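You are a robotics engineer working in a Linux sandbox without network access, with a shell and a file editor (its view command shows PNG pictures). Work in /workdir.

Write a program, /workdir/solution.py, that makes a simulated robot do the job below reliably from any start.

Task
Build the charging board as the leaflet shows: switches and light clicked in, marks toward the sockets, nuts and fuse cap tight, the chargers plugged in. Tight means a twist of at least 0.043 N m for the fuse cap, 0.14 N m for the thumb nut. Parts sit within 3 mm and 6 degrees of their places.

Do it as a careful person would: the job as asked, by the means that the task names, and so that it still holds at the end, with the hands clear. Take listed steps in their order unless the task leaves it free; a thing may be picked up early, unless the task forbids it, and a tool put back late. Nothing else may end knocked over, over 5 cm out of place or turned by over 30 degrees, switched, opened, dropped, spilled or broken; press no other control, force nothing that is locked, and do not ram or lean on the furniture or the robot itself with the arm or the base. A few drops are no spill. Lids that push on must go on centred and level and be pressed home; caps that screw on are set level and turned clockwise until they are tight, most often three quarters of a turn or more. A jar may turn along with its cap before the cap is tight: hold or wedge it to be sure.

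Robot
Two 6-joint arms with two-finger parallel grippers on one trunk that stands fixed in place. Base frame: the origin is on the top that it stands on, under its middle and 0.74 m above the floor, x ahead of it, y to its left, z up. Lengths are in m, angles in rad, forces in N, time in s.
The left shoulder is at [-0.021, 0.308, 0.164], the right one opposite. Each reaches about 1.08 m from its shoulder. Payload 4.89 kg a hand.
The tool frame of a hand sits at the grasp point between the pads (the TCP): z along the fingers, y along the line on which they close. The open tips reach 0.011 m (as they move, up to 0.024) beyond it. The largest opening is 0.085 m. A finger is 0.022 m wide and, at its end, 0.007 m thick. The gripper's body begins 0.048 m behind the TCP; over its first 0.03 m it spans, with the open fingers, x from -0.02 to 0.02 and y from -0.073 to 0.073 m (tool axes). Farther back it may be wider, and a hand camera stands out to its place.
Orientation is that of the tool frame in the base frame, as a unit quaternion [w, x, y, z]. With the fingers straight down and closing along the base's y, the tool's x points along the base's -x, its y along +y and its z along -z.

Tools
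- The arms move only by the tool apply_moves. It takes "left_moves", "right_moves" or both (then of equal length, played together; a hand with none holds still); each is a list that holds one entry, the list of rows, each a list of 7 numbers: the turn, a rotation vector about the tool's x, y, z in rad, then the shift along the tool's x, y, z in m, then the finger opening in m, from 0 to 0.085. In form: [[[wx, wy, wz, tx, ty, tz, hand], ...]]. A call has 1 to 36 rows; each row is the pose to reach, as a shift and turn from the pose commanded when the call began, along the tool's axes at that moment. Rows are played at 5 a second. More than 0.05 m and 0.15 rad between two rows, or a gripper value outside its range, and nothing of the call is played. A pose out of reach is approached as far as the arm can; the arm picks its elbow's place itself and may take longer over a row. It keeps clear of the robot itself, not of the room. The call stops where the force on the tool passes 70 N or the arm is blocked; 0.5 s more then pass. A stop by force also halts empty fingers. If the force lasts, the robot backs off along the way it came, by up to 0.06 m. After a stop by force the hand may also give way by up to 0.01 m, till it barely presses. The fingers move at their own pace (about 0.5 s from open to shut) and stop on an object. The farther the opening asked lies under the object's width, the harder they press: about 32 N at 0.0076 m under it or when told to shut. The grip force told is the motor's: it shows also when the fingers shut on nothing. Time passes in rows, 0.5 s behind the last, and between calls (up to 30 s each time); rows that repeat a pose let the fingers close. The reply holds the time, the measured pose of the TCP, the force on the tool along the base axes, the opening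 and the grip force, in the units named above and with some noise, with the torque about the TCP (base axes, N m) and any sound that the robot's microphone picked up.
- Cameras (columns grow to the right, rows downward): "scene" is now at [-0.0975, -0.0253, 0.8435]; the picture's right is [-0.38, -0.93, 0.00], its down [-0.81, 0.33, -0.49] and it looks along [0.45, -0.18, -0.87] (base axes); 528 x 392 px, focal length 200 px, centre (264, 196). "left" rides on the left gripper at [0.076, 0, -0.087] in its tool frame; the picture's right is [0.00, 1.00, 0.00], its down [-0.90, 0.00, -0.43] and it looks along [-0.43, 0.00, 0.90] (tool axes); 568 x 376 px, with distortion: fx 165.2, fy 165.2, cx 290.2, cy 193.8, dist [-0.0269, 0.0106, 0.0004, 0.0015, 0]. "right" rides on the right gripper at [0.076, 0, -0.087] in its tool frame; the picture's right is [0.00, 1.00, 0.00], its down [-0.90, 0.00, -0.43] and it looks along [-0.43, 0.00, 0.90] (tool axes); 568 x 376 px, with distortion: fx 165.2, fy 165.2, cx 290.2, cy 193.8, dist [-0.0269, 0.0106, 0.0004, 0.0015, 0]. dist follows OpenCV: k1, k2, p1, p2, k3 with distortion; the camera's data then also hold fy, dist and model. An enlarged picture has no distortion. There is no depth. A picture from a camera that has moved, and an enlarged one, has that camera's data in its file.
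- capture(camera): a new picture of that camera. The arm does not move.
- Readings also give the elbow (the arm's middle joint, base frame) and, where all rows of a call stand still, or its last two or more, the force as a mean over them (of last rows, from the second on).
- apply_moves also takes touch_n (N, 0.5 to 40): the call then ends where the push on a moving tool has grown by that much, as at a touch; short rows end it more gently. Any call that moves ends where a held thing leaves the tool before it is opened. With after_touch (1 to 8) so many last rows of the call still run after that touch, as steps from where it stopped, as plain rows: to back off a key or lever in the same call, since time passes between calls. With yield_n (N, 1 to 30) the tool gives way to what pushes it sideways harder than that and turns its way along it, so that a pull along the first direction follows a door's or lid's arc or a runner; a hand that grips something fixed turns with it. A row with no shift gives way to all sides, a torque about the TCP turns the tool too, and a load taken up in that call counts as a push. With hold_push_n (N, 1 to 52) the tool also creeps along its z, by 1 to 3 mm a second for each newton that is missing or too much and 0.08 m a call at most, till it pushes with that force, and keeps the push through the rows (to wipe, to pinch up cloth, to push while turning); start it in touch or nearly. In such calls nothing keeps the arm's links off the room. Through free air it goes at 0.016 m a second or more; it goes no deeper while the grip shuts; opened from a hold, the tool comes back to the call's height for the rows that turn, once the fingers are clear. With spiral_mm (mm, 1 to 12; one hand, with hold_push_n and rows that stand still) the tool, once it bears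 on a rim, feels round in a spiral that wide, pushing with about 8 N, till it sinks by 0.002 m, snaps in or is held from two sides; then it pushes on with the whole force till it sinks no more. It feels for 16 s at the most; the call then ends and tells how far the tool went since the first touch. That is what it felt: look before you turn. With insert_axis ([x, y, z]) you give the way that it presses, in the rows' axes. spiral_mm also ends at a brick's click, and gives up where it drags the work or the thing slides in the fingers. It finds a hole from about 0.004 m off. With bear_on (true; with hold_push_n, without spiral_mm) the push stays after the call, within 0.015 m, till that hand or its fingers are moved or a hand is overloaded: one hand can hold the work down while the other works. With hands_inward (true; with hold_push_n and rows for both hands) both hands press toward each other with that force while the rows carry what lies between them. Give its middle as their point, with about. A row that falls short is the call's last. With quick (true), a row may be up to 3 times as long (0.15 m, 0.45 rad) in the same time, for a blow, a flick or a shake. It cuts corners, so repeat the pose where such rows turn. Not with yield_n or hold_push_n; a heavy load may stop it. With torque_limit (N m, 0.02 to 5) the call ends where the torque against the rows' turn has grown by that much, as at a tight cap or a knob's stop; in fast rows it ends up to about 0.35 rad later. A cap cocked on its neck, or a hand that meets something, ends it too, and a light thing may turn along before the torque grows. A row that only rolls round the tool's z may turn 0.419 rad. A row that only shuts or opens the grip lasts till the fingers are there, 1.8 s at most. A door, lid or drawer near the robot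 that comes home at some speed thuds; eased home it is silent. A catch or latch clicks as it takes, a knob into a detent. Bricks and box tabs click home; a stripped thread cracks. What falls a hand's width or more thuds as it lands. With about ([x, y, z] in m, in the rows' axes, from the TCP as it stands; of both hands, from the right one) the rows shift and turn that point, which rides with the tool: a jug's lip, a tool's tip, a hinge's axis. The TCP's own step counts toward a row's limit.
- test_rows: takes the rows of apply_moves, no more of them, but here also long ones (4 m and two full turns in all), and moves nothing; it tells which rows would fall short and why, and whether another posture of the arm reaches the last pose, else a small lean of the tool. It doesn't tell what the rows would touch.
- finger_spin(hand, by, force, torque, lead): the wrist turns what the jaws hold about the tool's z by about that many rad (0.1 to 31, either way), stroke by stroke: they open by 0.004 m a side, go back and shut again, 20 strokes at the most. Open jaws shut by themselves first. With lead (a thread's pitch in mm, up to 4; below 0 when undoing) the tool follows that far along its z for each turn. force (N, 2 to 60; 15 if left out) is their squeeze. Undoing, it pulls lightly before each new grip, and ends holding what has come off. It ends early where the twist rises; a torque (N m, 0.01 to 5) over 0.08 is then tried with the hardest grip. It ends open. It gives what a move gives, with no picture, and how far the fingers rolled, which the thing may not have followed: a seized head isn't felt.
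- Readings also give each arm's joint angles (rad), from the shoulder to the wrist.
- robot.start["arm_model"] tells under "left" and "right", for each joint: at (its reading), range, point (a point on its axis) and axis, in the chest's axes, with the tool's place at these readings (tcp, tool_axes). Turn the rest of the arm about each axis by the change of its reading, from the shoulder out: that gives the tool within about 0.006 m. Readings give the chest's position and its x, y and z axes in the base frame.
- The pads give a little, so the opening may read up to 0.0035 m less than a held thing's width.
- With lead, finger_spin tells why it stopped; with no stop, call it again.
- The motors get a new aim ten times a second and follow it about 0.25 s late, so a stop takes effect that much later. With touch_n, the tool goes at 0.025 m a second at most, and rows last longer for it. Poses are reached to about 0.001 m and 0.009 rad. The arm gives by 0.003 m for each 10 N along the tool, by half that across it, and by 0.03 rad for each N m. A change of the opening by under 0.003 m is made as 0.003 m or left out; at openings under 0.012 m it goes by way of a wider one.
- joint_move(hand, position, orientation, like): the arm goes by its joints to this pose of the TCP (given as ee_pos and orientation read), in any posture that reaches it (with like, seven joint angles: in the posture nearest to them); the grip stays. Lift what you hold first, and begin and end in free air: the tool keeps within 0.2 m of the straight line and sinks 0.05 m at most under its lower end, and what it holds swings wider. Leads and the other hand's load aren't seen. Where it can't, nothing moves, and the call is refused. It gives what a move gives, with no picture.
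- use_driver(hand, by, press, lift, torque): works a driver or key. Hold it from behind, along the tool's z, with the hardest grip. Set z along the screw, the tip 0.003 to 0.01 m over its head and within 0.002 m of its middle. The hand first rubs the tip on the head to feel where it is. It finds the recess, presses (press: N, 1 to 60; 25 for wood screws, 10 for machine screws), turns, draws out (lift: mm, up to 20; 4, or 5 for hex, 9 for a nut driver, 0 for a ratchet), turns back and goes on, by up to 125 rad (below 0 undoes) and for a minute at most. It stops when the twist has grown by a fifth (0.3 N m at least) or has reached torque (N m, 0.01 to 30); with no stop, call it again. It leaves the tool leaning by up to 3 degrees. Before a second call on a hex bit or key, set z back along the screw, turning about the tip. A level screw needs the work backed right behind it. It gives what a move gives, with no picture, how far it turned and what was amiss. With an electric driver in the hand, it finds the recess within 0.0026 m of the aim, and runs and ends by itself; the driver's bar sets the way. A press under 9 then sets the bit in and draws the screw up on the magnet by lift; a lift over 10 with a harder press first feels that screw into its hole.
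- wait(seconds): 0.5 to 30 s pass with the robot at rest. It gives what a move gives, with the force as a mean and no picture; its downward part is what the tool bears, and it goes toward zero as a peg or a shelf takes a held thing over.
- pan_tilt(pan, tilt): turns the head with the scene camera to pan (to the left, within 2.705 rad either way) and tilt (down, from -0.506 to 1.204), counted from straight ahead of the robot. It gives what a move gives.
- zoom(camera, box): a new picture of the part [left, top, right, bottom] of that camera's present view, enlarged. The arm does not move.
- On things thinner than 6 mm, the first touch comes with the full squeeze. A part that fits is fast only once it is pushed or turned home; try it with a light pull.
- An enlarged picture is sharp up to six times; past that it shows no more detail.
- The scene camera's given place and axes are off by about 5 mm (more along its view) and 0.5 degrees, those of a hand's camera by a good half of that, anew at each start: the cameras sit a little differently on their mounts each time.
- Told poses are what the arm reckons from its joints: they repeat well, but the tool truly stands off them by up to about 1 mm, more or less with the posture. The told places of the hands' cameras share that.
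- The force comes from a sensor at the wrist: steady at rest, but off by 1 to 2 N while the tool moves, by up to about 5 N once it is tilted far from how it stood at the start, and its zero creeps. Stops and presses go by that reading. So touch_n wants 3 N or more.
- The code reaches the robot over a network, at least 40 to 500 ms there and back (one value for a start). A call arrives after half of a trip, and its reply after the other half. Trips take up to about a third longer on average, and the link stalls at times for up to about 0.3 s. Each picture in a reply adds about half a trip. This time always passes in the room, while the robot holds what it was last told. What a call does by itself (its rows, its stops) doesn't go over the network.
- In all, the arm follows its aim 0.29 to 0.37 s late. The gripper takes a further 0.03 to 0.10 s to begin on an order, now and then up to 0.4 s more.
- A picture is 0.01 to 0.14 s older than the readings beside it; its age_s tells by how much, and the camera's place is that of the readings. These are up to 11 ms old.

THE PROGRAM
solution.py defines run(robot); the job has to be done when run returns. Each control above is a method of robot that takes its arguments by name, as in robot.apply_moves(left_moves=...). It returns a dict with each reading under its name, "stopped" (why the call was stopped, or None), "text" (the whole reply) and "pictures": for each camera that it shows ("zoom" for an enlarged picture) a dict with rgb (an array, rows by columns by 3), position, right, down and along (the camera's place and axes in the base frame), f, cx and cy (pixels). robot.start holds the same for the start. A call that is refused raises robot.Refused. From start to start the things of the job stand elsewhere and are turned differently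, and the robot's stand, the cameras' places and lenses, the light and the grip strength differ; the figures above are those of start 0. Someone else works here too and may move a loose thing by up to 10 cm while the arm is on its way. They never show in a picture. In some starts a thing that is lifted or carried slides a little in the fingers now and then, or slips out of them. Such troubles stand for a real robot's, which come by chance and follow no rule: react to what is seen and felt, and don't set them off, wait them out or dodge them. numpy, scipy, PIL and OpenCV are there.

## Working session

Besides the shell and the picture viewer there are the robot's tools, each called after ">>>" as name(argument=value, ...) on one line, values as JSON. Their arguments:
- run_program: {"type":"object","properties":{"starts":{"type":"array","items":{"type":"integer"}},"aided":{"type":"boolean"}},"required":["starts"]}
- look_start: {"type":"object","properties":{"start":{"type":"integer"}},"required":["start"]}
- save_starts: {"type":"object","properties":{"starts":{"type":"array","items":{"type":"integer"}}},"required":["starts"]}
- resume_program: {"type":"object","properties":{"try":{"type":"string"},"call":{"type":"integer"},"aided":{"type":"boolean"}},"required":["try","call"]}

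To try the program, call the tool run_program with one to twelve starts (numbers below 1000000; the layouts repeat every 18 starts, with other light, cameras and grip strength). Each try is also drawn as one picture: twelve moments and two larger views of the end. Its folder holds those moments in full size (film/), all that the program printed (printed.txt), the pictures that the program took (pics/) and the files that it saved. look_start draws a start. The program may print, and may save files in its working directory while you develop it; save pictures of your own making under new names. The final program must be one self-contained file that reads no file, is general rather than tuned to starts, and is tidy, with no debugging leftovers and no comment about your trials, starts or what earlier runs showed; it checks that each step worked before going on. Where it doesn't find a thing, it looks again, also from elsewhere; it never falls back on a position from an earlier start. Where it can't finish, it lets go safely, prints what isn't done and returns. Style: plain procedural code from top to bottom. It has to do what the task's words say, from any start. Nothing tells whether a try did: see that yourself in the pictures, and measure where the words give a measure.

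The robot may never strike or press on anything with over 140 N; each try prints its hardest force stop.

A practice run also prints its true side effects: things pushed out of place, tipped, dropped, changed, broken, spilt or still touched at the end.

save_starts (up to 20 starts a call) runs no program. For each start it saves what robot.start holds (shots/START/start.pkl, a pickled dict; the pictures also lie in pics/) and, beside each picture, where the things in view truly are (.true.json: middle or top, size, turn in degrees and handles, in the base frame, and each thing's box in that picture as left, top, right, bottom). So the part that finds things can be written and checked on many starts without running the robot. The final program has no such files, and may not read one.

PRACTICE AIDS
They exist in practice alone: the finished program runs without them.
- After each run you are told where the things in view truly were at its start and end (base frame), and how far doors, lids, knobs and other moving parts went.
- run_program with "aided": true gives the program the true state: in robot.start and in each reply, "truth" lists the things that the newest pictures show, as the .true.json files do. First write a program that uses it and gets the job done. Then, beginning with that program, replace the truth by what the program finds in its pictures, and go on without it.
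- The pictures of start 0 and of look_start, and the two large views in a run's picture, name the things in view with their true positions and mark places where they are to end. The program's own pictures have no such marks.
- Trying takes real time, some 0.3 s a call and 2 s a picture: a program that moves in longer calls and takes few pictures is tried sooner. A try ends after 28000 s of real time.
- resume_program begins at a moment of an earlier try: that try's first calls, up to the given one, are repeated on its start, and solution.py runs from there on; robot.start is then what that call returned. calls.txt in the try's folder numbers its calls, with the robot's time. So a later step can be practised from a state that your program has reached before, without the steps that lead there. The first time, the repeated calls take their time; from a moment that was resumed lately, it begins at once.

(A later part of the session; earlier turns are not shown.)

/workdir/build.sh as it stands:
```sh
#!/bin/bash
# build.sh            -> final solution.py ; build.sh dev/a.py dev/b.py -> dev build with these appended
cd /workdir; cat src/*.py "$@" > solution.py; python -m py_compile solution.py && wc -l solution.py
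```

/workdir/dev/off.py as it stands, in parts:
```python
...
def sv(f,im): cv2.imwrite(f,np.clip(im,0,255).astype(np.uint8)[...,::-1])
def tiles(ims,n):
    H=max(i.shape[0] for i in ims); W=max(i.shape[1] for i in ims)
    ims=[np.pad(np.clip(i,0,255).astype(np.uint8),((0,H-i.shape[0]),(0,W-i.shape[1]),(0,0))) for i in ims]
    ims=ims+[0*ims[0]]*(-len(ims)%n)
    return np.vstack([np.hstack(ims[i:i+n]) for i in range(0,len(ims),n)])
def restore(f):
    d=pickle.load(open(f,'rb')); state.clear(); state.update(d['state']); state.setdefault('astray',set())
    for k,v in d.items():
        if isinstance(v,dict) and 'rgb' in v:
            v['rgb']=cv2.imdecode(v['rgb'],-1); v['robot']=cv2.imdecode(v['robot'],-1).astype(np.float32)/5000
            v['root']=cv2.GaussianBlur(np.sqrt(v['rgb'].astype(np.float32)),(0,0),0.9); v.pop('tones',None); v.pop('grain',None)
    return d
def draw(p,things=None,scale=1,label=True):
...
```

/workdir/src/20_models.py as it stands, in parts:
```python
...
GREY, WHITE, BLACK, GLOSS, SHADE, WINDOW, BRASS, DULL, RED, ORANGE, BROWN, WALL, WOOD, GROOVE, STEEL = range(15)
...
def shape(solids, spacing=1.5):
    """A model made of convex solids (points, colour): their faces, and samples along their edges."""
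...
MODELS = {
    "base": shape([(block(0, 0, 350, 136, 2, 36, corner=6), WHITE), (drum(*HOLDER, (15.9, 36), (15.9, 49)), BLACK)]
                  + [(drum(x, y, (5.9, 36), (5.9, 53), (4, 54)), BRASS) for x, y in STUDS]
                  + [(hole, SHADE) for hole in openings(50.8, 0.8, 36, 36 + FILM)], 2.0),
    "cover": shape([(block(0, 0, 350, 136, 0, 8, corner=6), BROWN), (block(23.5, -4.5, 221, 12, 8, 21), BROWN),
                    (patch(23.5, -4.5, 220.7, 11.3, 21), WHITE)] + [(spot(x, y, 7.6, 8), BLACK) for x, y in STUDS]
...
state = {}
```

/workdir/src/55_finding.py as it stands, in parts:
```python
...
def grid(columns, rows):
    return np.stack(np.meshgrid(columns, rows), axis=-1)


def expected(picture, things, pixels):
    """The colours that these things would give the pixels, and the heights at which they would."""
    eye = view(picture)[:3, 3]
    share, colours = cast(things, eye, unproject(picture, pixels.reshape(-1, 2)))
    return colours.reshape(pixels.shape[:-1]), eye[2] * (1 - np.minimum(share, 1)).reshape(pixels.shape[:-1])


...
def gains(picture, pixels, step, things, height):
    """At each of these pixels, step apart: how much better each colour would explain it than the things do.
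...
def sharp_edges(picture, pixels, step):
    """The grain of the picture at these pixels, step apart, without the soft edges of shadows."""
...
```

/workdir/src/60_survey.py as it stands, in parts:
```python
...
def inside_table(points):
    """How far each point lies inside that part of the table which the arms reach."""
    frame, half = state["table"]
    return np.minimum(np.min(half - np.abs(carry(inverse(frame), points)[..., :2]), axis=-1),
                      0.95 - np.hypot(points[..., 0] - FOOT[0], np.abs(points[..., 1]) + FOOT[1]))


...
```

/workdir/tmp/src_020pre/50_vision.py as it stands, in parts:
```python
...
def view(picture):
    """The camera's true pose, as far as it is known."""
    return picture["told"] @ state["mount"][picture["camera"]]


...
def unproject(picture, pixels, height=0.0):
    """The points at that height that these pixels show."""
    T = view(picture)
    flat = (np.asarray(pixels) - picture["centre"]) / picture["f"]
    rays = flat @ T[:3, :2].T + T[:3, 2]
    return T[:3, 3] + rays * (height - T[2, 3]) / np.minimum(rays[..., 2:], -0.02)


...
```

```bash
cd /workdir; cat src/40_arm.py; cat src/45_motion.py
```

```text
# ---------------------------------------------------------------- the arms and what they must keep clear of
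# A posture is (heading, reach, height, pitch, bend, roll): the first joint, the TCP's place in the arm's plane,
# the wrist's pitch in that plane, and the last two joints. The left arm is the mirror image of the right one.

HANDS = ("left", "right")
MIRROR = {"left": np.array([1.0, -1, 1]), "right": np.ones(3)}
FOOT = np.array([0.06, -0.42, 0.0])
SHOULDER = FOOT + 0.164 * EZ
UPPER, FORE, OFFSET, WRIST, TOOL = 0.425, 0.392, 0.134, 0.1, 0.2421
WIDEST = 0.085
PACE = np.array([2.4, 4.5, 4.5, 1.4, 1.4, 1.4])
MAST = [(shift(0, 0, 0.02), np.array([0.051, 0.051, 0.02]), 0.051),
        (shift(0, 0, 0.06), np.array([0.045, 0.035, 0.03]), 0.02),
        (shift(-0.028, 0, 0.097), np.array([0.096, 0.026, 0.011]), 0.0),
        (shift(-0.087, 0, 0.45) @ spin(EY, -0.204), np.array([0.02, 0.02, 0.36]), 0.02),
        (shift(-0.14, 0, 0.85), np.array([0.1, 0.1, 0.08]), 0.1)]
MAST += [(pose(FOOT * MIRROR[hand] + 0.02 * EZ), np.array([0.077, 0.077, 0.02]), 0.077) for hand in HANDS]


def other(hand):
    return HANDS[hand == "left"]


def tip_reach(opening):
    """How far the finger tips stand beyond the TCP."""
    return np.sqrt(0.0575 ** 2 - (opening / 2 - 0.0055) ** 2) - 0.033


def postures(hand, tools):
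    """The postures that give these tool poses."""
    tools = np.reshape(tools, (-1, 4, 4))
    place, x, z = (tools[:, :3, k] * MIRROR[hand] for k in (3, 0, 2))
    wrist = place - TOOL * z - FOOT
    spread = np.maximum(np.hypot(wrist[:, 0], wrist[:, 1]), OFFSET)
    heading = (np.arctan2(wrist[:, 1], wrist[:, 0]) - np.arcsin(OFFSET / spread) + PI) % (2 * PI) - PI
    out = np.stack([np.cos(heading), np.sin(heading), 0 * heading], axis=1)
    pitch = np.arctan2(-np.sum(z * out, axis=1), -z[:, 2])
    bend = np.arccos(np.clip(np.sum(z * np.cross(EZ, out), axis=1), -1, 1))
    zero = np.outer(np.sin(pitch), EZ) - np.cos(pitch)[:, None] * out
    roll = np.arctan2(np.sum(x * np.cross(z, zero), axis=1), np.sum(x * zero, axis=1))
    return np.stack([heading, np.sum((place - FOOT) * out, axis=1), place[:, 2], pitch, bend, roll], axis=1)


def arm(hand, postures_):
    """For each posture: the tool's pose, the links as capsules (start, end, radius), and whether the joints allow it."""
    heading, reach, height, pitch, bend, roll = np.reshape(postures_, (-1, 6)).T[:, :, None]
    out = np.cos(heading) * EX + np.sin(heading) * EY
    side = np.cross(EZ, out)
    ahead = np.cos(pitch) * out - np.sin(pitch) * EZ
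    z = np.cos(bend) * side - np.sin(bend) * (np.sin(pitch) * out + np.cos(pitch) * EZ)
    x = -np.cos(roll) * ahead - np.sin(roll) * np.cross(z, ahead)
    place = FOOT + reach * out + (OFFSET + TOOL * np.cos(bend)) * side + height * EZ
    wrist = place - TOOL * z
    knee = wrist - WRIST * ahead - OFFSET * side
    far, high = np.sum((knee - SHOULDER) * out, axis=1, keepdims=True), (knee - SHOULDER)[:, 2:]
    fold = np.arccos(np.clip((far ** 2 + high ** 2 - UPPER ** 2 - FORE ** 2) / (2 * UPPER * FORE), -1, 1))
    lift = np.arctan2(far, high) - np.arctan2(FORE * np.sin(fold), UPPER + FORE * np.cos(fold))
    elbow = SHOULDER + UPPER * (np.sin(lift) * out + np.cos(lift) * EZ)
    joints = np.hstack([heading, lift, fold, lift + fold - pitch, bend, roll, far + WRIST * np.cos(pitch)])
    allowed = np.all((joints > (-2.92, -1.6, 0.25, -1.1, 0.35, -3.02, 0.07)) & (joints < (2.92, 1.9, 2.8, 4.7, 2.8, 3.02, 2)), axis=1)
    links = [(FOOT + 0 * out, SHOULDER + 0.02 * EZ + 0 * out, 0.064),
             (SHOULDER + 0.04 * side, SHOULDER + 0.158 * side, 0.062),
             (SHOULDER + 0.138 * side, elbow + 0.138 * side, 0.052),
             (elbow + 0.02 * side, elbow + 0.15 * side, 0.062),
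             (elbow + 0.007 * side, knee + 0.007 * side, 0.042),
             (knee - 0.013 * side, knee + 0.127 * side, 0.042),
             (wrist - 0.11 * ahead, wrist + 0.01 * ahead, 0.042),
             (wrist - 0.02 * z, wrist + 0.1 * z, 0.042)]
    mirror = MIRROR[hand]
    x, z = x * mirror, z * mirror
    tools = np.tile(np.eye(4), (len(x), 1, 1))
    tools[:, :3] = np.stack([x, np.cross(z, x), z, place * mirror], axis=2)
    return tools, [(a * mirror, b * mirror, radius) for a, b, radius in links], allowed


def effort(a, b):
    """About how many seconds an arm needs between postures."""
    return np.linalg.norm((a - b) * PACE, axis=-1)


def hand_balls(opening):
    """The gripper as balls (x, y, z, radius) in the tool frame."""
    tip, y = tip_reach(opening), opening / 2
    lever = np.array([0.057 + 0.1 * opening, -0.062 - 0.29 * opening])
    knuckle = np.array([y + 0.025, tip - 0.048])
    finger = [(x, y + 0.0035, tip - z, 0.0035) for x in (-0.0075, -0.0025, 0.0025, 0.0075) for z in (0.0035, 0.009, 0.016, 0.024, 0.032)]
    finger += [(x, y + d, tip, 0.0) for x in (-0.011, 0.011) for d in (0, 0.007)]
    finger += [(x, y + 0.009, tip - z, 0.004) for x in (-0.004, 0.004) for z in (0.01, 0.018, 0.027)]
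    finger += [(x, y + 0.01, tip - 0.044, 0.009) for x in (-0.009, 0.009)]
    finger += [(x, 0.5 * y + 0.011, 0.5 * tip - 0.061, 0.009) for x in (-0.012, 0.012)]
    finger += [(x, *(knuckle + (lever - knuckle) * k), 0.0085) for x in (-0.007, 0.007) for k in (0, 0.33, 0.67, 1)]
    finger += [(0, 0.012, -0.067, 0.02), (0, 0.024, -0.085, 0.021)]
    body = [(0, 0, -0.122, 0.041), (0.026, 0, -0.108, 0.013), (0.082, 0, -0.098, 0.021), (0.055, 0, -0.112, 0.012),
            (-0.041, 0, -0.095, 0.022), (-0.041, 0, -0.112, 0.022)]
    return np.vstack([finger, np.array(finger) * (1, -1, 1, 1), body])


def load_balls(kind, grip):
    """A held thing as balls in the tool frame; grip is its pose in that frame."""
    balls = []
    for frame, half, _ in MODELS[kind]["boxes"]:
        radius = min(half.min(), 0.004)
        step = 0.02 if kind in LARGE else 0.014
        axes = [np.linspace(radius - h, h - radius, int(2 * (h - radius) / step) + 2) for h in half]
        points = np.unique(np.stack(np.meshgrid(*axes), axis=-1).reshape(-1, 3), axis=0)
        balls += [(*point, radius) for point in carry(grip @ frame, points)]
    return np.array(balls)


def boxes_of(things):
    """Boxes (frame, half size, corner radius) round these things."""
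    return [(thing["T"] @ frame, half, corner) for thing in things for frame, half, corner in MODELS[thing["kind"]]["boxes"]]


def all_but(*skipped):
    return [thing for thing in state["things"] if not any(thing is o for o in skipped)]


def box_gaps(balls, boxes, within=0.04):
    """For each set of balls (set, ball, 4), its least gap to the boxes, up to within."""
    gaps = np.full(len(balls), within)
    if not len(boxes) or not len(balls):
        return gaps
    frames, halves = np.array([box[0] for box in boxes]), np.array([box[1] for box in boxes])
    extents = np.einsum("nij,nj->ni", np.abs(frames[:, :3, :3]), halves) + within
    lows, highs = frames[:, :3, 3] - extents, frames[:, :3, 3] + extents
    low, high = balls[..., :3] - balls[..., 3:], balls[..., :3] + balls[..., 3:]
    near = np.all((low.min(1)[:, None] < highs) & (high.max(1)[:, None] > lows), axis=2)
    for k in np.flatnonzero(near.any(0)):
        sets = np.flatnonzero(near[:, k])
        i, j = np.nonzero(low[sets, :, 2] < highs[k, 2])
        chosen, corner = balls[sets[i], j], boxes[k][2]
        q = np.abs((chosen[:, :3] - frames[k, :3, 3]) @ frames[k, :3, :3]) - halves[k] + (corner, corner, 0)
        flat = np.hypot(np.maximum(q[:, 0], 0), np.maximum(q[:, 1], 0)) + np.minimum(q[:, :2].max(1), 0) - corner
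        gap = np.hypot(np.maximum(flat, 0), np.maximum(q[:, 2], 0)) + np.minimum(np.maximum(flat, q[:, 2]), 0)
        np.minimum.at(gaps, sets[i], gap - chosen[:, 3])
    return gaps


def capsule_gaps(balls, capsules):
    """For each set of balls, its least gap to the capsules (one for all sets, or one for each)."""
    gaps = np.full(max([len(balls)] + [len(a) for a, _, _ in capsules]), np.inf)
    for a, b, radius in capsules:
        axis, offset = (b - a)[:, None], balls[..., :3] - a[:, None]
        along = np.clip(np.sum(offset * axis, axis=2) / np.sum(axis * axis, axis=2), 0, 1)
        gaps = np.minimum(gaps, (np.linalg.norm(offset - along[..., None] * axis, axis=2) - balls[..., 3]).min(1) - radius)
    return gaps


def placed(tools, balls):
    """Balls of the tool frame, for each tool pose."""
    points = np.einsum("nij,kj->nki", tools[:, :3, :3], balls[:, :3]) + tools[:, None, :3, 3]
    return np.concatenate([points, np.broadcast_to(balls[None, :, 3:], (*points.shape[:2], 1))], axis=2)


def link_balls(links):
    balls = []
    for a, b, radius in links:
        for k in np.linspace(0, 1, int(np.linalg.norm(b[0] - a[0]) / (0.7 * radius)) + 2):
            balls.append(np.hstack([a + (b - a) * k, np.full((len(a), 1), radius)]))
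    return np.stack(balls, axis=1)


def whole_arm(hand, postures_):
    """An arm with its empty hand, as capsules."""
    tools, links, _ = arm(hand, postures_)
    ends = [((0, 0, -0.1), (0, 0, -0.03), 0.045), ((0, -0.05, -0.06), (0, 0.05, -0.06), 0.045),
            ((0, -0.04, -0.005), (0, 0.04, -0.005), 0.03), ((-0.04, 0, -0.1), (0.08, 0, -0.1), 0.028)]
    return links + [(tools[:, :3] @ (*a, 1), tools[:, :3] @ (*b, 1), radius) for a, b, radius in ends]


def guarded(links):
    """An arm's capsules as wide as the robot reckons them when a hand comes near; it takes the foot for a ball."""
    middle, more = links[0][0] + 0.054 * EZ, (0.018, 0.012, 0.036) + (0.021,) * 9
    return [(middle, middle + MM * EZ, 0.1)] + [(a, b, radius + extra) for (a, b, radius), extra in zip(links, more)]


def slack(hand, postures_, balls, boxes, beside, margin, wary=0.006):
    """By how much each posture keeps more than the needed room; below zero it is not to be taken.

    The balls of the hand and its load keep margin from the table and the boxes, and wary from the robot.
    The links keep a fixed room from all that, from the wall and the mast, and from the capsules beside.
    Postures that the robot has turned down are shunned.
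    """
    postures_ = np.reshape(postures_, (-1, 6))
    result = np.full(len(postures_), -1.0)
    allowed = np.flatnonzero(arm(hand, postures_)[2])
    for first in range(0, len(allowed), 300):
        chosen = allowed[first:first + 300]
        tools, links, _ = arm(hand, postures_[chosen])
        fingers, upper, lower = placed(tools, balls), link_balls(links[1:4]), link_balls(links[4:])
        limbs = np.concatenate([upper, lower], axis=1)
        gaps = [box_gaps(fingers, boxes) - margin, (fingers[..., 2] - fingers[..., 3]).min(1) - margin,
                box_gaps(fingers, state["room"]) - 0.02, box_gaps(fingers, MAST) - 0.007 - wary,
                (capsule_gaps(fingers, guarded(links[:3]) + guarded(beside)) - wary) / 4, capsule_gaps(fingers, links[4:6]) - 0.02,
                box_gaps(limbs, boxes) - max(margin, 0.012), (limbs[..., 2] - limbs[..., 3]).min(1) - 0.012,
                box_gaps(limbs, state["room"]) - 0.02, box_gaps(lower, MAST) - 0.018, box_gaps(upper, MAST, 0.09) - 0.046,
                capsule_gaps(limbs, beside) - 0.025,
                capsule_gaps(lower, links[:2]) - 0.034, capsule_gaps(link_balls(links[6:]), links[2:3]) - 0.036]
        gaps += [0.1 * (effort(postures_[chosen], barred) - 0.12) for barred in state["barred"][hand]]
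        result[chosen] = np.min(gaps, axis=0)
    return result


# ---------------------------------------------------------------- moving

CRUISE = 0.072
ROOM = 0.012


def note_reply(reply):
    """Keep the newest readings, and move what the hands hold along with them."""
    state["reply"] = {**state["reply"], "stopped": None, **reply}
    for hand in HANDS:
        if hand + "_ee_pos" in reply:
            w, x, y, z = reply[hand + "_orientation"]
            note_tool(hand, pose(reply[hand + "_ee_pos"], Rotation.from_quat([x, y, z, w]).as_matrix()))
    return state["reply"]


def note_tool(hand, T):
    state["tool"][hand] = T
    if hand in state["held"]:
        state["held"][hand]["T"] = T @ state["held"][hand]["grip"]


def call(control, **arguments):
    return note_reply(getattr(state["robot"], control)(**arguments))


def tool(hand):
    return state["tool"][hand]


def posture(hand):
    return postures(hand, tool(hand))[0]


def gap(hand):
    """The measured opening of the fingers."""
    return float(np.clip(state["reply"][hand + "_opening"], 0, WIDEST))


def raised(T, height):
    return shift(0, 0, height) @ T


def line(A, B, step=0.02, swing=0.1):
    """Poses on the straight way from A to B."""
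    change = np.concatenate([B[:3, 3] - A[:3, 3], turn_vector(B @ inverse(A))])
    count = int(max(np.linalg.norm(change[:3]) / step, np.linalg.norm(change[3:]) / swing)) + 1
    return [nudged(A, change * (k + 1) / count) for k in range(count)]


def rows_to(hand, tools, swing):
    """Rows for as many of these poses as one call can take, with at most swing between them; turns run on past a half turn."""
    rows = [np.zeros(7)]
    for step in inverse(tool(hand)) @ np.array(tools[:36]):
        short = turn_vector(step)
        long = short * (1 - 2 * PI / max(np.linalg.norm(short), 1e-9))
        nearer = min((short, long), key=lambda vector: np.linalg.norm(vector - rows[-1][:3]))
        if len(rows) > 1 and np.linalg.norm(nearer - rows[-1][:3]) > swing:
            break
        rows.append(np.array([*nearer, *step[:3, 3], state["opening"][hand]]))
    return np.array(rows[1:])


def play(hand, tools, opening=None, **options):
    """Lead the tool through these poses; gives why it was stopped, or None."""
    if opening is not None:
        state["opening"][hand] = float(np.clip(opening, 0, WIDEST))
    stopped = None
    while len(tools) and not stopped:
        tools = line(tool(hand), tools[0], 0.047, 0.14) + tools[1:]
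        rows = rows_to(hand, tools, 0.148)
        stopped = call("apply_moves", **{hand + "_moves": [rows.tolist()]}, **options)["stopped"]
        if not options and apart(tool(hand), tools[len(rows) - 1])[0] > 0.015:
            stopped = stopped or "it fell short"
        tools = tools[len(rows):]
    return stopped


def accepted(hand, way, end=()):
    """Ask the robot whether it can lead the tool along a way and its end, and bar a posture that it turns down."""
    tools = way[::-len(way) // 26][::-1] + list(end)[::-max(len(end), 1) // 10][::-1]
    found = re.search(r"\(row (\d+)", call("test_rows", **{hand + "_moves": [rows_to(hand, tools, 0.8).tolist()]})["text"])
    if found:
        state["barred"][hand].append(postures(hand, tools[int(found[1]) - 1])[0])
    return not found


def set_fingers(hand, opening):
    """Open or shut the fingers where they stand."""
    play(hand, [tool(hand)], opening)


def stump(hand):
    """The part of an arm that cannot get out of the way, as capsules."""
    return arm(hand, np.zeros(6))[1][:1]


def transit_slack(hand, postures_, balls, boxes, beside):
    """Like slack, for postures on the way: these keep more room, and the hand stays above loose things."""
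    tools = arm(hand, postures_)[0]
    lowest = (tools[:, 2, :3] @ balls[:, :3].T + tools[:, 2, 3:] - balls[:, 3]).min(1)
    return np.minimum(slack(hand, postures_, balls, boxes, beside, ROOM), (lowest - state["cruise"]) / 4)


def between(a, b, step=0.05):
    """Postures on the straight way from a to b."""
    count = int(np.abs((b - a) * PACE).max() / step) + 1
    return a + (b - a) * np.arange(1, count + 1)[:, None] / count


def find_way(start, goal, room, spreads):
    """The corners of a short way between two postures on which room(postures) is not negative, or None.

    Near its ends the way may be as cramped as they are. Detours are sought as far out as spreads says,
    and with the arm drawn in.
    """
    def free(a, b):
        way = between(a, b)
        needed = np.min([min(room_, 0) * np.clip(1.5 - np.abs((way - end) * PACE).max(1) / 0.4, 0, 1.05)
                         for end, room_ in zip((start, goal), ends)], axis=0)
        return all(np.all(room(way[::-stride]) >= needed[::-stride]) for stride in (6, 1))

    ends = room(np.array([start, goal]))
    if ends[1] < -0.009:
        return None
    if free(start, goal):
        return [start, goal]
    random = np.random.default_rng(0)
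    for spread in spreads:
        nodes = start + (goal - start) * np.clip(random.uniform(-0.3, 1.3, (400, 1)) + random.normal(0, 0.3 * spread, (400, 6)), 0, 1)
        nodes += random.normal(size=(400, 6)) * spread * (0.3, 0.15, 0, 0.3, 0.3, 0.5) * random.uniform(size=(400, 1))
        nodes[::2, (1, 3, 4)] = random.normal((0.27, 0, PI / 2), (0.05, 0.2, 0.3), (200, 3))
        nodes[:, 2] += random.uniform(0, 0.15 + 0.15 * spread, 400)
        nodes = np.vstack([start, goal, nodes[room(nodes) > 0.005][:100]])
        costs = effort(nodes[:, None], nodes) + 0.2
        checked = set()
        for _ in range(250):
            lengths, before = dijkstra(costs, indices=0, return_predecessors=True)
            if np.isinf(lengths[1]):
                break
            way = [1]
            while way[0]:
                way.insert(0, before[way[0]])
            for leg in zip(way, way[1:]):
                if leg not in checked and not free(*nodes[list(leg)]):
                    costs[leg] = costs[leg[::-1]] = np.inf
                    break
                checked.add(leg)
            else:
                return list(nodes[way])
    return None


def way_rows(hand, corners):
    """Tool poses along a way, as far apart as rows may be, with a rest at each corner."""
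    rows = []
    for a, b in zip(corners, corners[1:]):
        tools = arm(hand, np.vstack([a, between(a, b, 0.02)]))[0]
        steps = [max(np.array(apart(A, B)) / (0.044, 0.13)) for A, B in zip(tools, tools[1:])]
        covered = np.concatenate([[0], np.cumsum(steps)])
        shares = np.interp(np.linspace(0, covered[-1], int(covered[-1]) + 2)[1:], covered, np.linspace(0, 1, len(covered)))
        leg = list(arm(hand, a + (b - a) * shares[:, None])[0])
        rows += leg + leg[-1:]
    return rows


def rise(hand, low, room):
    """The lowest pose straight above low from which the hand can travel."""
    tops = [raised(low, height) for height in np.arange(0, 0.25, 0.01)]
    gaps = room(postures(hand, tops))
    return tops[np.argmax(np.minimum(gaps, 0.0005))]


def perches(hand):
    """Postures in which an idle arm can wait, the nearest first."""
    now = posture(hand)
    grid = np.array([(heading, reach, height, 0, PI / 2, np.clip(now[5], -2.8, 2.8)) for heading in np.arange(-2.8, 1.21, 0.2)
                     for reach in (0.25, 0.4, 0.55, 0.7) for height in (0.35, 0.5)])
    grid = grid[slack(hand, grid, hand_balls(WIDEST), boxes_of(state["things"]), whole_arm(other(hand), posture(other(hand))), 0.03) > 0]
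    return grid[np.argsort(effort(grid, now))]


def make_room(hand, tools):
    """Move this arm, if need be, out of the way of the other one, which is to pass through these poses."""
    swept = link_balls(whole_arm(other(hand), postures(other(hand), tools))).reshape(1, -1, 4)
    if capsule_gaps(swept, whole_arm(hand, posture(hand))[1:])[0] > 0.035:
        return True
    choices = perches(hand)
    gaps = capsule_gaps(swept, whole_arm(hand, choices)[1:])
    order = np.argsort(effort(choices, posture(hand)) + 80 * np.maximum(0.1 - gaps, 0))
    return perch(hand, choices[order[gaps[order] > 0.025]])


def back_off(hand):
    """Draw an arm away from the other one's side."""
    choices = perches(hand)
    away = arm(hand, choices)[0][:, 1, 3] * -MIRROR[hand][1]
    perch(hand, choices[np.argsort(effort(choices, posture(hand)) + 30 * np.maximum(0.35 - away, 0))])


def route(hand, goal, beside, spreads=(0.3, 1.0, 2.0)):
    """Tool poses from here straight up and across, to the lowest pose over goal that is fit for travel; or None."""
    load = state["held"].get(hand)
    balls = np.vstack([hand_balls(gap(hand)), load_balls(load["kind"], load["grip"])]) if load else hand_balls(max(gap(hand), state["opening"][hand]))
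    boxes = boxes_of(all_but(load))

    def room(postures_):
        return transit_slack(hand, postures_, balls, boxes, beside)

    here = tool(hand)
    first, last = rise(hand, here, room), rise(hand, goal, room)
    corners = find_way(*postures(hand, [first, last]), room, spreads)
    if corners is None:
        return None
    up = line(here, first) + [first] if apart(here, first)[0] > 0.002 else []
    return up + way_rows(hand, corners)


def follow(hand, tools, opening=None):
    stopped = play(hand, tools, opening)
    distance, angle = apart(tool(hand), tools[-1])
    if stopped or distance > 0.01 or angle > 0.06:
        raise RuntimeError(f"the {hand} arm did not arrive: {stopped or 'it fell short'}")


def perch(hand, goals):
    """Move an idle arm to one of the first of these postures, round the other arm as it stands; tells whether there was a way."""
    beside = whole_arm(other(hand), posture(other(hand)))
    for spreads, count in (((), 2), ((0.5,), 2), ((), 15), ((1.0, 2.0), 2)):
        for goal in arm(hand, goals[:count])[0]:
            tools = route(hand, goal, beside, spreads)
            if tools and accepted(hand, tools):
                follow(hand, tools)
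                return True
    return False


def get_over(hand, goal, least=0.0):
    """Bring the tool over goal, at least so high; the other arm makes room for that, and for the way down.

    Tells whether there was a way; if not, the goal is barred.
    """
    for _ in range(4):
        tools = route(hand, raised(goal, least), stump(other(hand)))
        down = line(tools[-1], goal, 0.015) if tools else []
        if not tools or any(effort(postures(hand, down), barred).min() < 0.05 for barred in state["barred"][hand]):
            break
        if not make_room(other(hand), tools + down):
            back_off(hand)
        elif accepted(hand, tools, down):
            state["busy"] = hand
            follow(hand, tools)
            return True
    state["barred"][hand].append(postures(hand, goal)[0])
    return False


def travel(hand, goal):
    if not get_over(hand, goal):
        raise RuntimeError(f"the {hand} arm finds no way")


def descent(hand, goal):
    """Poses that go level till over goal, and then down to it."""
    over = raised(goal, max(tool(hand)[2, 3] - goal[2, 3], 0))
    return line(tool(hand), over) + line(over, goal) + [goal]


def lower(hand, goal, touch=5.0):
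    """Go gently down to goal or to a touch; gives how far above it the tool ended."""
    play(hand, descent(hand, goal), touch_n=touch)
    return tool(hand)[2, 3] - goal[2, 3]


def lift(hand, height):
    follow(hand, line(tool(hand), raised(tool(hand), height)))
```

```bash
cd /workdir; cat dev/off.py; cat tmp/t52.py; cat tmp/t56.py; cat tmp/t57.py; cat tmp/lg.sh; ls runs/023_start4*/ | head -30
```

```text
# offline helpers: exec the sources
import glob,pickle,sys,time,json,types,os
for _f in sorted(glob.glob('/workdir/src/*.py')): exec(compile(open(_f).read(),_f,'exec'))
np.set_printoptions(precision=4, suppress=True, linewidth=170)
def start(i):
    r=types.SimpleNamespace(start=pickle.load(open(f'/workdir/shots/{i}/start.pkl','rb'))); begin(r); return r
def sv(f,im): cv2.imwrite(f,np.clip(im,0,255).astype(np.uint8)[...,::-1])
def tiles(ims,n):
    H=max(i.shape[0] for i in ims); W=max(i.shape[1] for i in ims)
    ims=[np.pad(np.clip(i,0,255).astype(np.uint8),((0,H-i.shape[0]),(0,W-i.shape[1]),(0,0))) for i in ims]
    ims=ims+[0*ims[0]]*(-len(ims)%n)
    return np.vstack([np.hstack(ims[i:i+n]) for i in range(0,len(ims),n)])
def restore(f):
    d=pickle.load(open(f,'rb')); state.clear(); state.update(d['state']); state.setdefault('astray',set())
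    for k,v in d.items():
        if isinstance(v,dict) and 'rgb' in v:
            v['rgb']=cv2.imdecode(v['rgb'],-1); v['robot']=cv2.imdecode(v['robot'],-1).astype(np.float32)/5000
            v['root']=cv2.GaussianBlur(np.sqrt(v['rgb'].astype(np.float32)),(0,0),0.9); v.pop('tones',None); v.pop('grain',None)
    return d
def draw(p,things=None,scale=1,label=True):
    im=cv2.resize(np.clip(p['rgb'],0,255).astype(np.uint8),None,fx=scale,fy=scale,interpolation=cv2.INTER_CUBIC)
    for t in (state['things'] if things is None else things):
        P,Tn,st=visible_edges(p,t,state["things"],most=1500)
        if not len(P): continue
        for (u,v),s in zip(project(p,carry(t['T'],P)),st):
            cv2.circle(im,(int(round((u+.5)*scale-.5)),int(round((v+.5)*scale-.5))),0,(0,255,0) if np.linalg.norm(s)>1.5 else (255,0,255),-1)
        if label:
            u,v=project(p,middle_of(t))*scale
            cv2.putText(im,t['kind'][:7],(int(u)-15,int(v)+int(32*scale)),0,0.4,(255,255,0))
    return im
NAMES={'charging board base':'base','socket module':'socket','board cover':'cover','phone charger':'charger'}
def true_things(i):
    seen={}
    for f in glob.glob(f'/workdir/shots/{i%18}/pics/*.true.json'):
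        for t in json.load(open(f))['things']: seen[(t['name'],tuple(t['centre']))]=t
    return list(seen.values())
def draw_support(p,thing,scale=1):
    im=cv2.resize(np.clip(p['rgb'],0,255).astype(np.uint8),None,fx=scale,fy=scale,interpolation=cv2.INTER_CUBIC)
    edges=visible_edges(p,thing,all_but(thing)); clear=np.linalg.norm(edges[2],axis=1)>2.5
    if not len(clear): return im
    sc=p["f"]/np.linalg.norm(thing["T"][:3,3]-view(p)[:3,3]); allowed=max(1.0,max(0.5*MM,0.007*MODELS[thing["kind"]]["radius"])*sc)
    _,o,s=find_edges(p,thing['T'],edges,np.ceil(2*allowed))
    for (u,v),c,a,b in zip(project(p,carry(thing['T'],edges[0])),clear,o,s):
        col=(120,120,255) if not c else (0,255,0) if abs(a)<allowed and b>0.2 else (255,255,0) if b>0.2 else (255,0,0)
        cv2.circle(im,(int(round((u+.5)*scale-.5)),int(round((v+.5)*scale-.5))),1,col,-1)
    return im
def crop(im,p,thing,scale=1,m=25):
    px=project(p,outline(thing))*scale; a=np.maximum(px.min(0)-m,0).astype(int); b=(px.max(0)+m).astype(int); return im[a[1]:b[1],a[0]:b[0]]
exec(open('/workdir/dev/off.py').read())
ims=[]
kind=sys.argv[1]
for f in sys.argv[2:]:
    d=restore(f); p=d['picture']; state['astray']={kind}
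    if 'before' in d: state['things']=d['before']
    n=list(state['things'])
    t=time.time(); find_missing(p,6); new=[t_ for t_ in state['things'] if not any(t_ is o for o in n)]
    print(f,'%.1fs'%(time.time()-t),[(x['kind'],middle_of(x).round(4),x['T'][2,:3].round(2),round(x['support'],2),round(x['fill'],2),x.get('askew')) for x in new if 'fill' in x])
    print('    ',[ (t['name'],t['centre'],t['tilt'],t['foot_top_z']) for t in d['truth'] or [] if kind.split()[-1] in t['name']])
    im=draw(p,new,label=False); ims.append(cv2.resize(im,(568,int(568*im.shape[0]/im.shape[1])),interpolation=cv2.INTER_AREA))
sv('tmp/a.png',tiles(ims,3))
exec(open('/workdir/dev/off.py').read())
ims=[]
for f in sys.argv[1:]:
    d=restore(f); p=d['picture']; new=[t for t in state['things'] if not any(t is o for o in d['before'])]
    im=draw(p,new,label=False); cv2.putText(im,f[-20:-9],(5,15),0,0.5,(255,255,0)); ims.append(im)
sv('tmp/a.png',tiles(ims,3))
exec(open('/workdir/dev/off.py').read())
CASES=[('47/0479','small switch',(292,190)),('48/0044','socket',(293,181)),('48/0528','small switch',(293,184)),('49/0351','small switch',(298,163)),('49/0798','white charger',(301,258)),('53/0355','pilot light',(291,189))]
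def desc(x): return f"{x['kind']} {middle_of(x).round(3)} up {x['T'][2,:3].round(2)} yaw {np.degrees(np.arctan2(x['T'][1,0],x['T'][0,0])):.0f} "+' '.join(f'{k} {x[k]:.3g}' for k in ('score','fill','seen','support') if k in x)
_pd=pin_down
def pin_down(p,gs,e,o):
    r=_pd(p,gs,e,o); print('    out',len(gs),desc(r),r.get('askew')); return r
ims=[]
for c,kind,px in CASES:
    d=restore(f'runs/023_start{c}_wide.pkl'); p=d['picture']; state['things']=d['before']
    size=MODELS[kind]['radius']; step=max(size/16*p['f']/view(p)[2,3],2)
    pixels=grid(*(np.arange(0,n,step) for n in p['rgb'].shape[1::-1]))
    gain=gains(p,pixels,step,state['things'],MODELS[kind]['hull'][:,2].max())[0]
    news=cv2.GaussianBlur(gain[...,MODELS[kind]['colours']].max(2,initial=0),(0,0),2)
    print(c,kind,'news at',news[int(px[1]/step)-3:int(px[1]/step)+4,int(px[0]/step)-3:int(px[0]/step)+4].max(),'tops',tops_at(p,np.array(px,float)))
    r=identify(p,np.array(px,float),[kind],0.7*size,state['things']); print('  ->',r and desc(r))
    print('   ',[ (t['centre'],t['tilt'],t['foot_top_z']) for t in d['truth'] or [] if kind.split()[-1] in t['name'] and t['centre'][2]>0.036])
    ims+=[draw(p,label=False),cv2.resize(np.dstack([news*127]*3),(568,377))]
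sv('tmp/a.png',tiles(ims,4))
#!/bin/bash
# compact log view: lg.sh run from to
awk -v a=${2:-1} -v b=${3:-99999} '/^\[[0-9]+\]/{n=substr($1,2)+0} n>=a && n<=b' /workdir/runs/$1/log.txt | grep -v -E "zoom|test_rows \{[^}]*\}   every|capture|CHECKPOINT" | sed -E "s/ real=[0-9]+//; s/apply_moves \{'(l|r)[a-z]+_moves': ([0-9]+)/\1\2/; s/'//g; s/ +/ /g; s/the commanded pose is now the measured one//g; s/STOP stopped in row ([0-9]+) \([a-z]+ hand\): the force on the tool changed by as much as was asked.*as the tool got/TOUCH row \1/; s/ M=\[[^]]*\]/${M:+&}/" | cut -c1-${W:-230} | head -${N:-80}
runs/023_start47/:
0012_survey.jpg
0012_survey.pkl
0024_adjust.jpg
0024_bundle.pkl
0028_inspect.jpg
0028_inspect.pkl
0032_took.jpg
0032_took.pkl
0035_sight.jpg
0035_sight.pkl
0053_adjust.jpg
0053_bundle.pkl
0056_inspect.jpg
0056_inspect.pkl
0059_inspect.jpg
0059_inspect.pkl
0063_took.jpg
0063_took.pkl
0066_sight.jpg
0066_sight.pkl
0072_inspect.jpg
0072_inspect.pkl
0076_took.jpg
0076_took.pkl
0079_sight.jpg
0079_sight.pkl
0081_sight.jpg
0081_sight.pkl
0087_done.jpg
```

```bash
cd /workdir; export OMP_NUM_THREADS=1 OPENBLAS_NUM_THREADS=1; ./build.sh; cp -r src tmp/src_bak2; python tmp/t56.py runs/023_start47/0479_wide.pkl runs/023_start48/0044_wide.pkl runs/023_start48/0528_wide.pkl runs/023_start49/0351_wide.pkl runs/023_start49/0798_wide.pkl runs/023_start53/0355_wide.pkl; ls runs/023_start*/*_wide.pkl | wc -l
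```

```text
2143 solution.py
50
```

View /workdir/tmp/a.png

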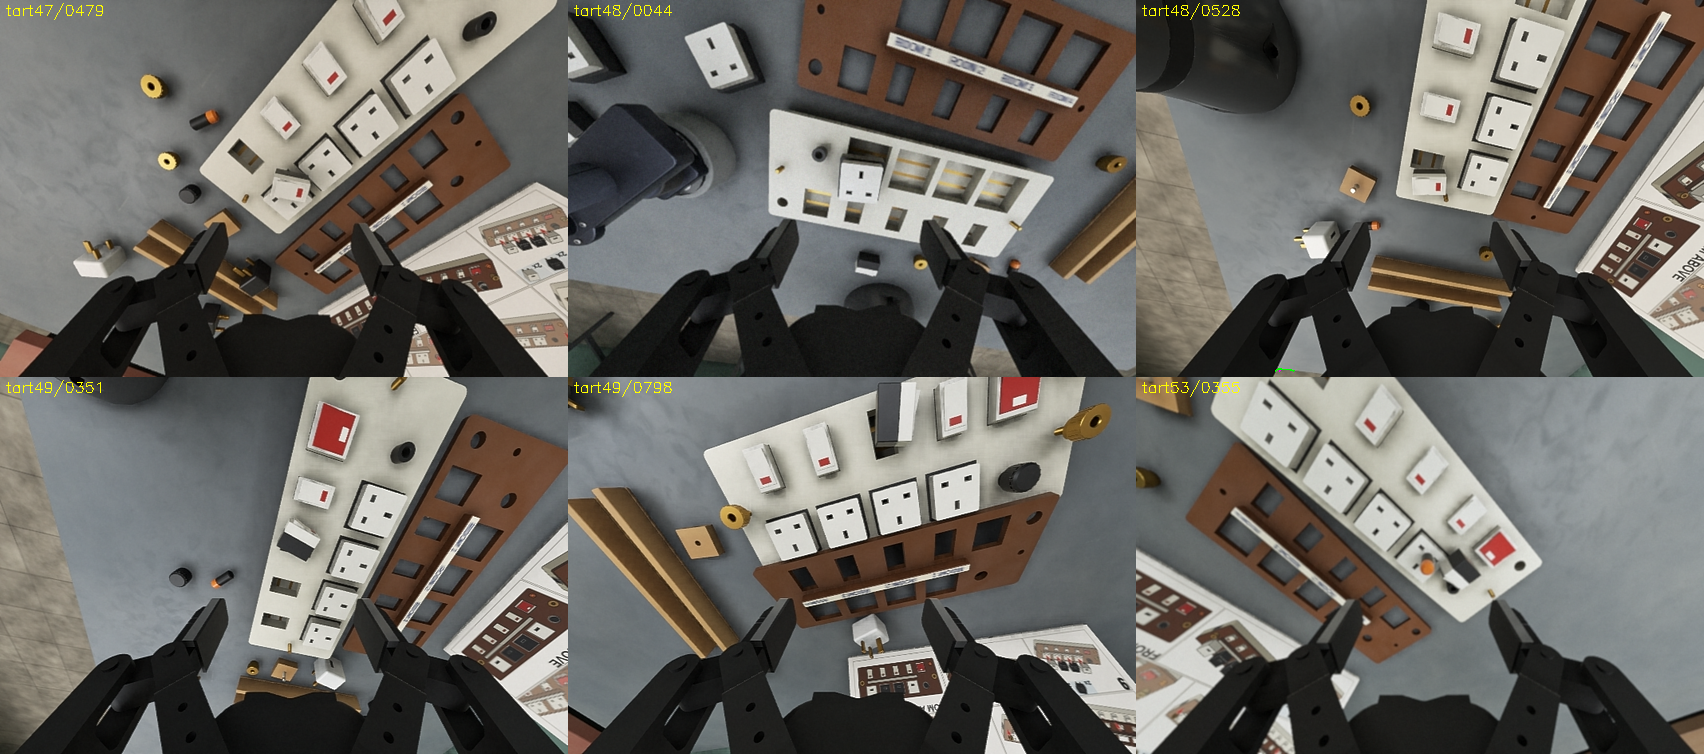

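```bash
cd /workdir; export OMP_NUM_THREADS=1 OPENBLAS_NUM_THREADS=1; cat > tmp/t58.py <<'E'
exec(open('/workdir/dev/off.py').read())
CASES=[('47/0479','small switch',(292,190)),('48/0044','socket',(293,181)),('48/0528','small switch',(293,184)),('49/0351','small switch',(298,163)),('49/0798','white charger',(301,258)),('53/0355','pilot light',(291,189))]
ims=[]
for c,kind,px in CASES:
    d=restore(f'runs/023_start{c}_wide.pkl'); p=d['picture']; state['things']=d['before']
    size=MODELS[kind]['radius']; step=max(size/16*p['f']/view(p)[2,3],2)
    pixels=grid(*(np.arange(0,n,step) for n in p['rgb'].shape[1::-1]))
    gain,heights=gains(p,pixels,step,state['things'],MODELS[kind]['hull'][:,2].max()+0.04)
    colours,h=expected(p,state['things'],pixels)
    rough=cv2.morphologyEx(np.float32(colours+h/0.003),cv2.MORPH_GRADIENT,np.ones((3,3)))>0.9
    pl=~rough&(colours!=SHADE)&(heights<1)&(inside_table(unproject(p,pixels))>0)
    e=np.linalg.norm(sharp_edges(p,pixels,step),axis=2)*pl
    g=gain[...,MODELS[kind]['colours']].max(2,initial=0)
    big=lambda a: cv2.resize(np.float32(a),(568,377),interpolation=cv2.INTER_NEAREST)
    ims+=[draw(p,label=False),np.dstack([big(e*255),big(g*100),big(~pl*90)])]
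sv('tmp/a.png',tiles(ims,4))
E
python tmp/t58.py
```

```text
(no output)
```

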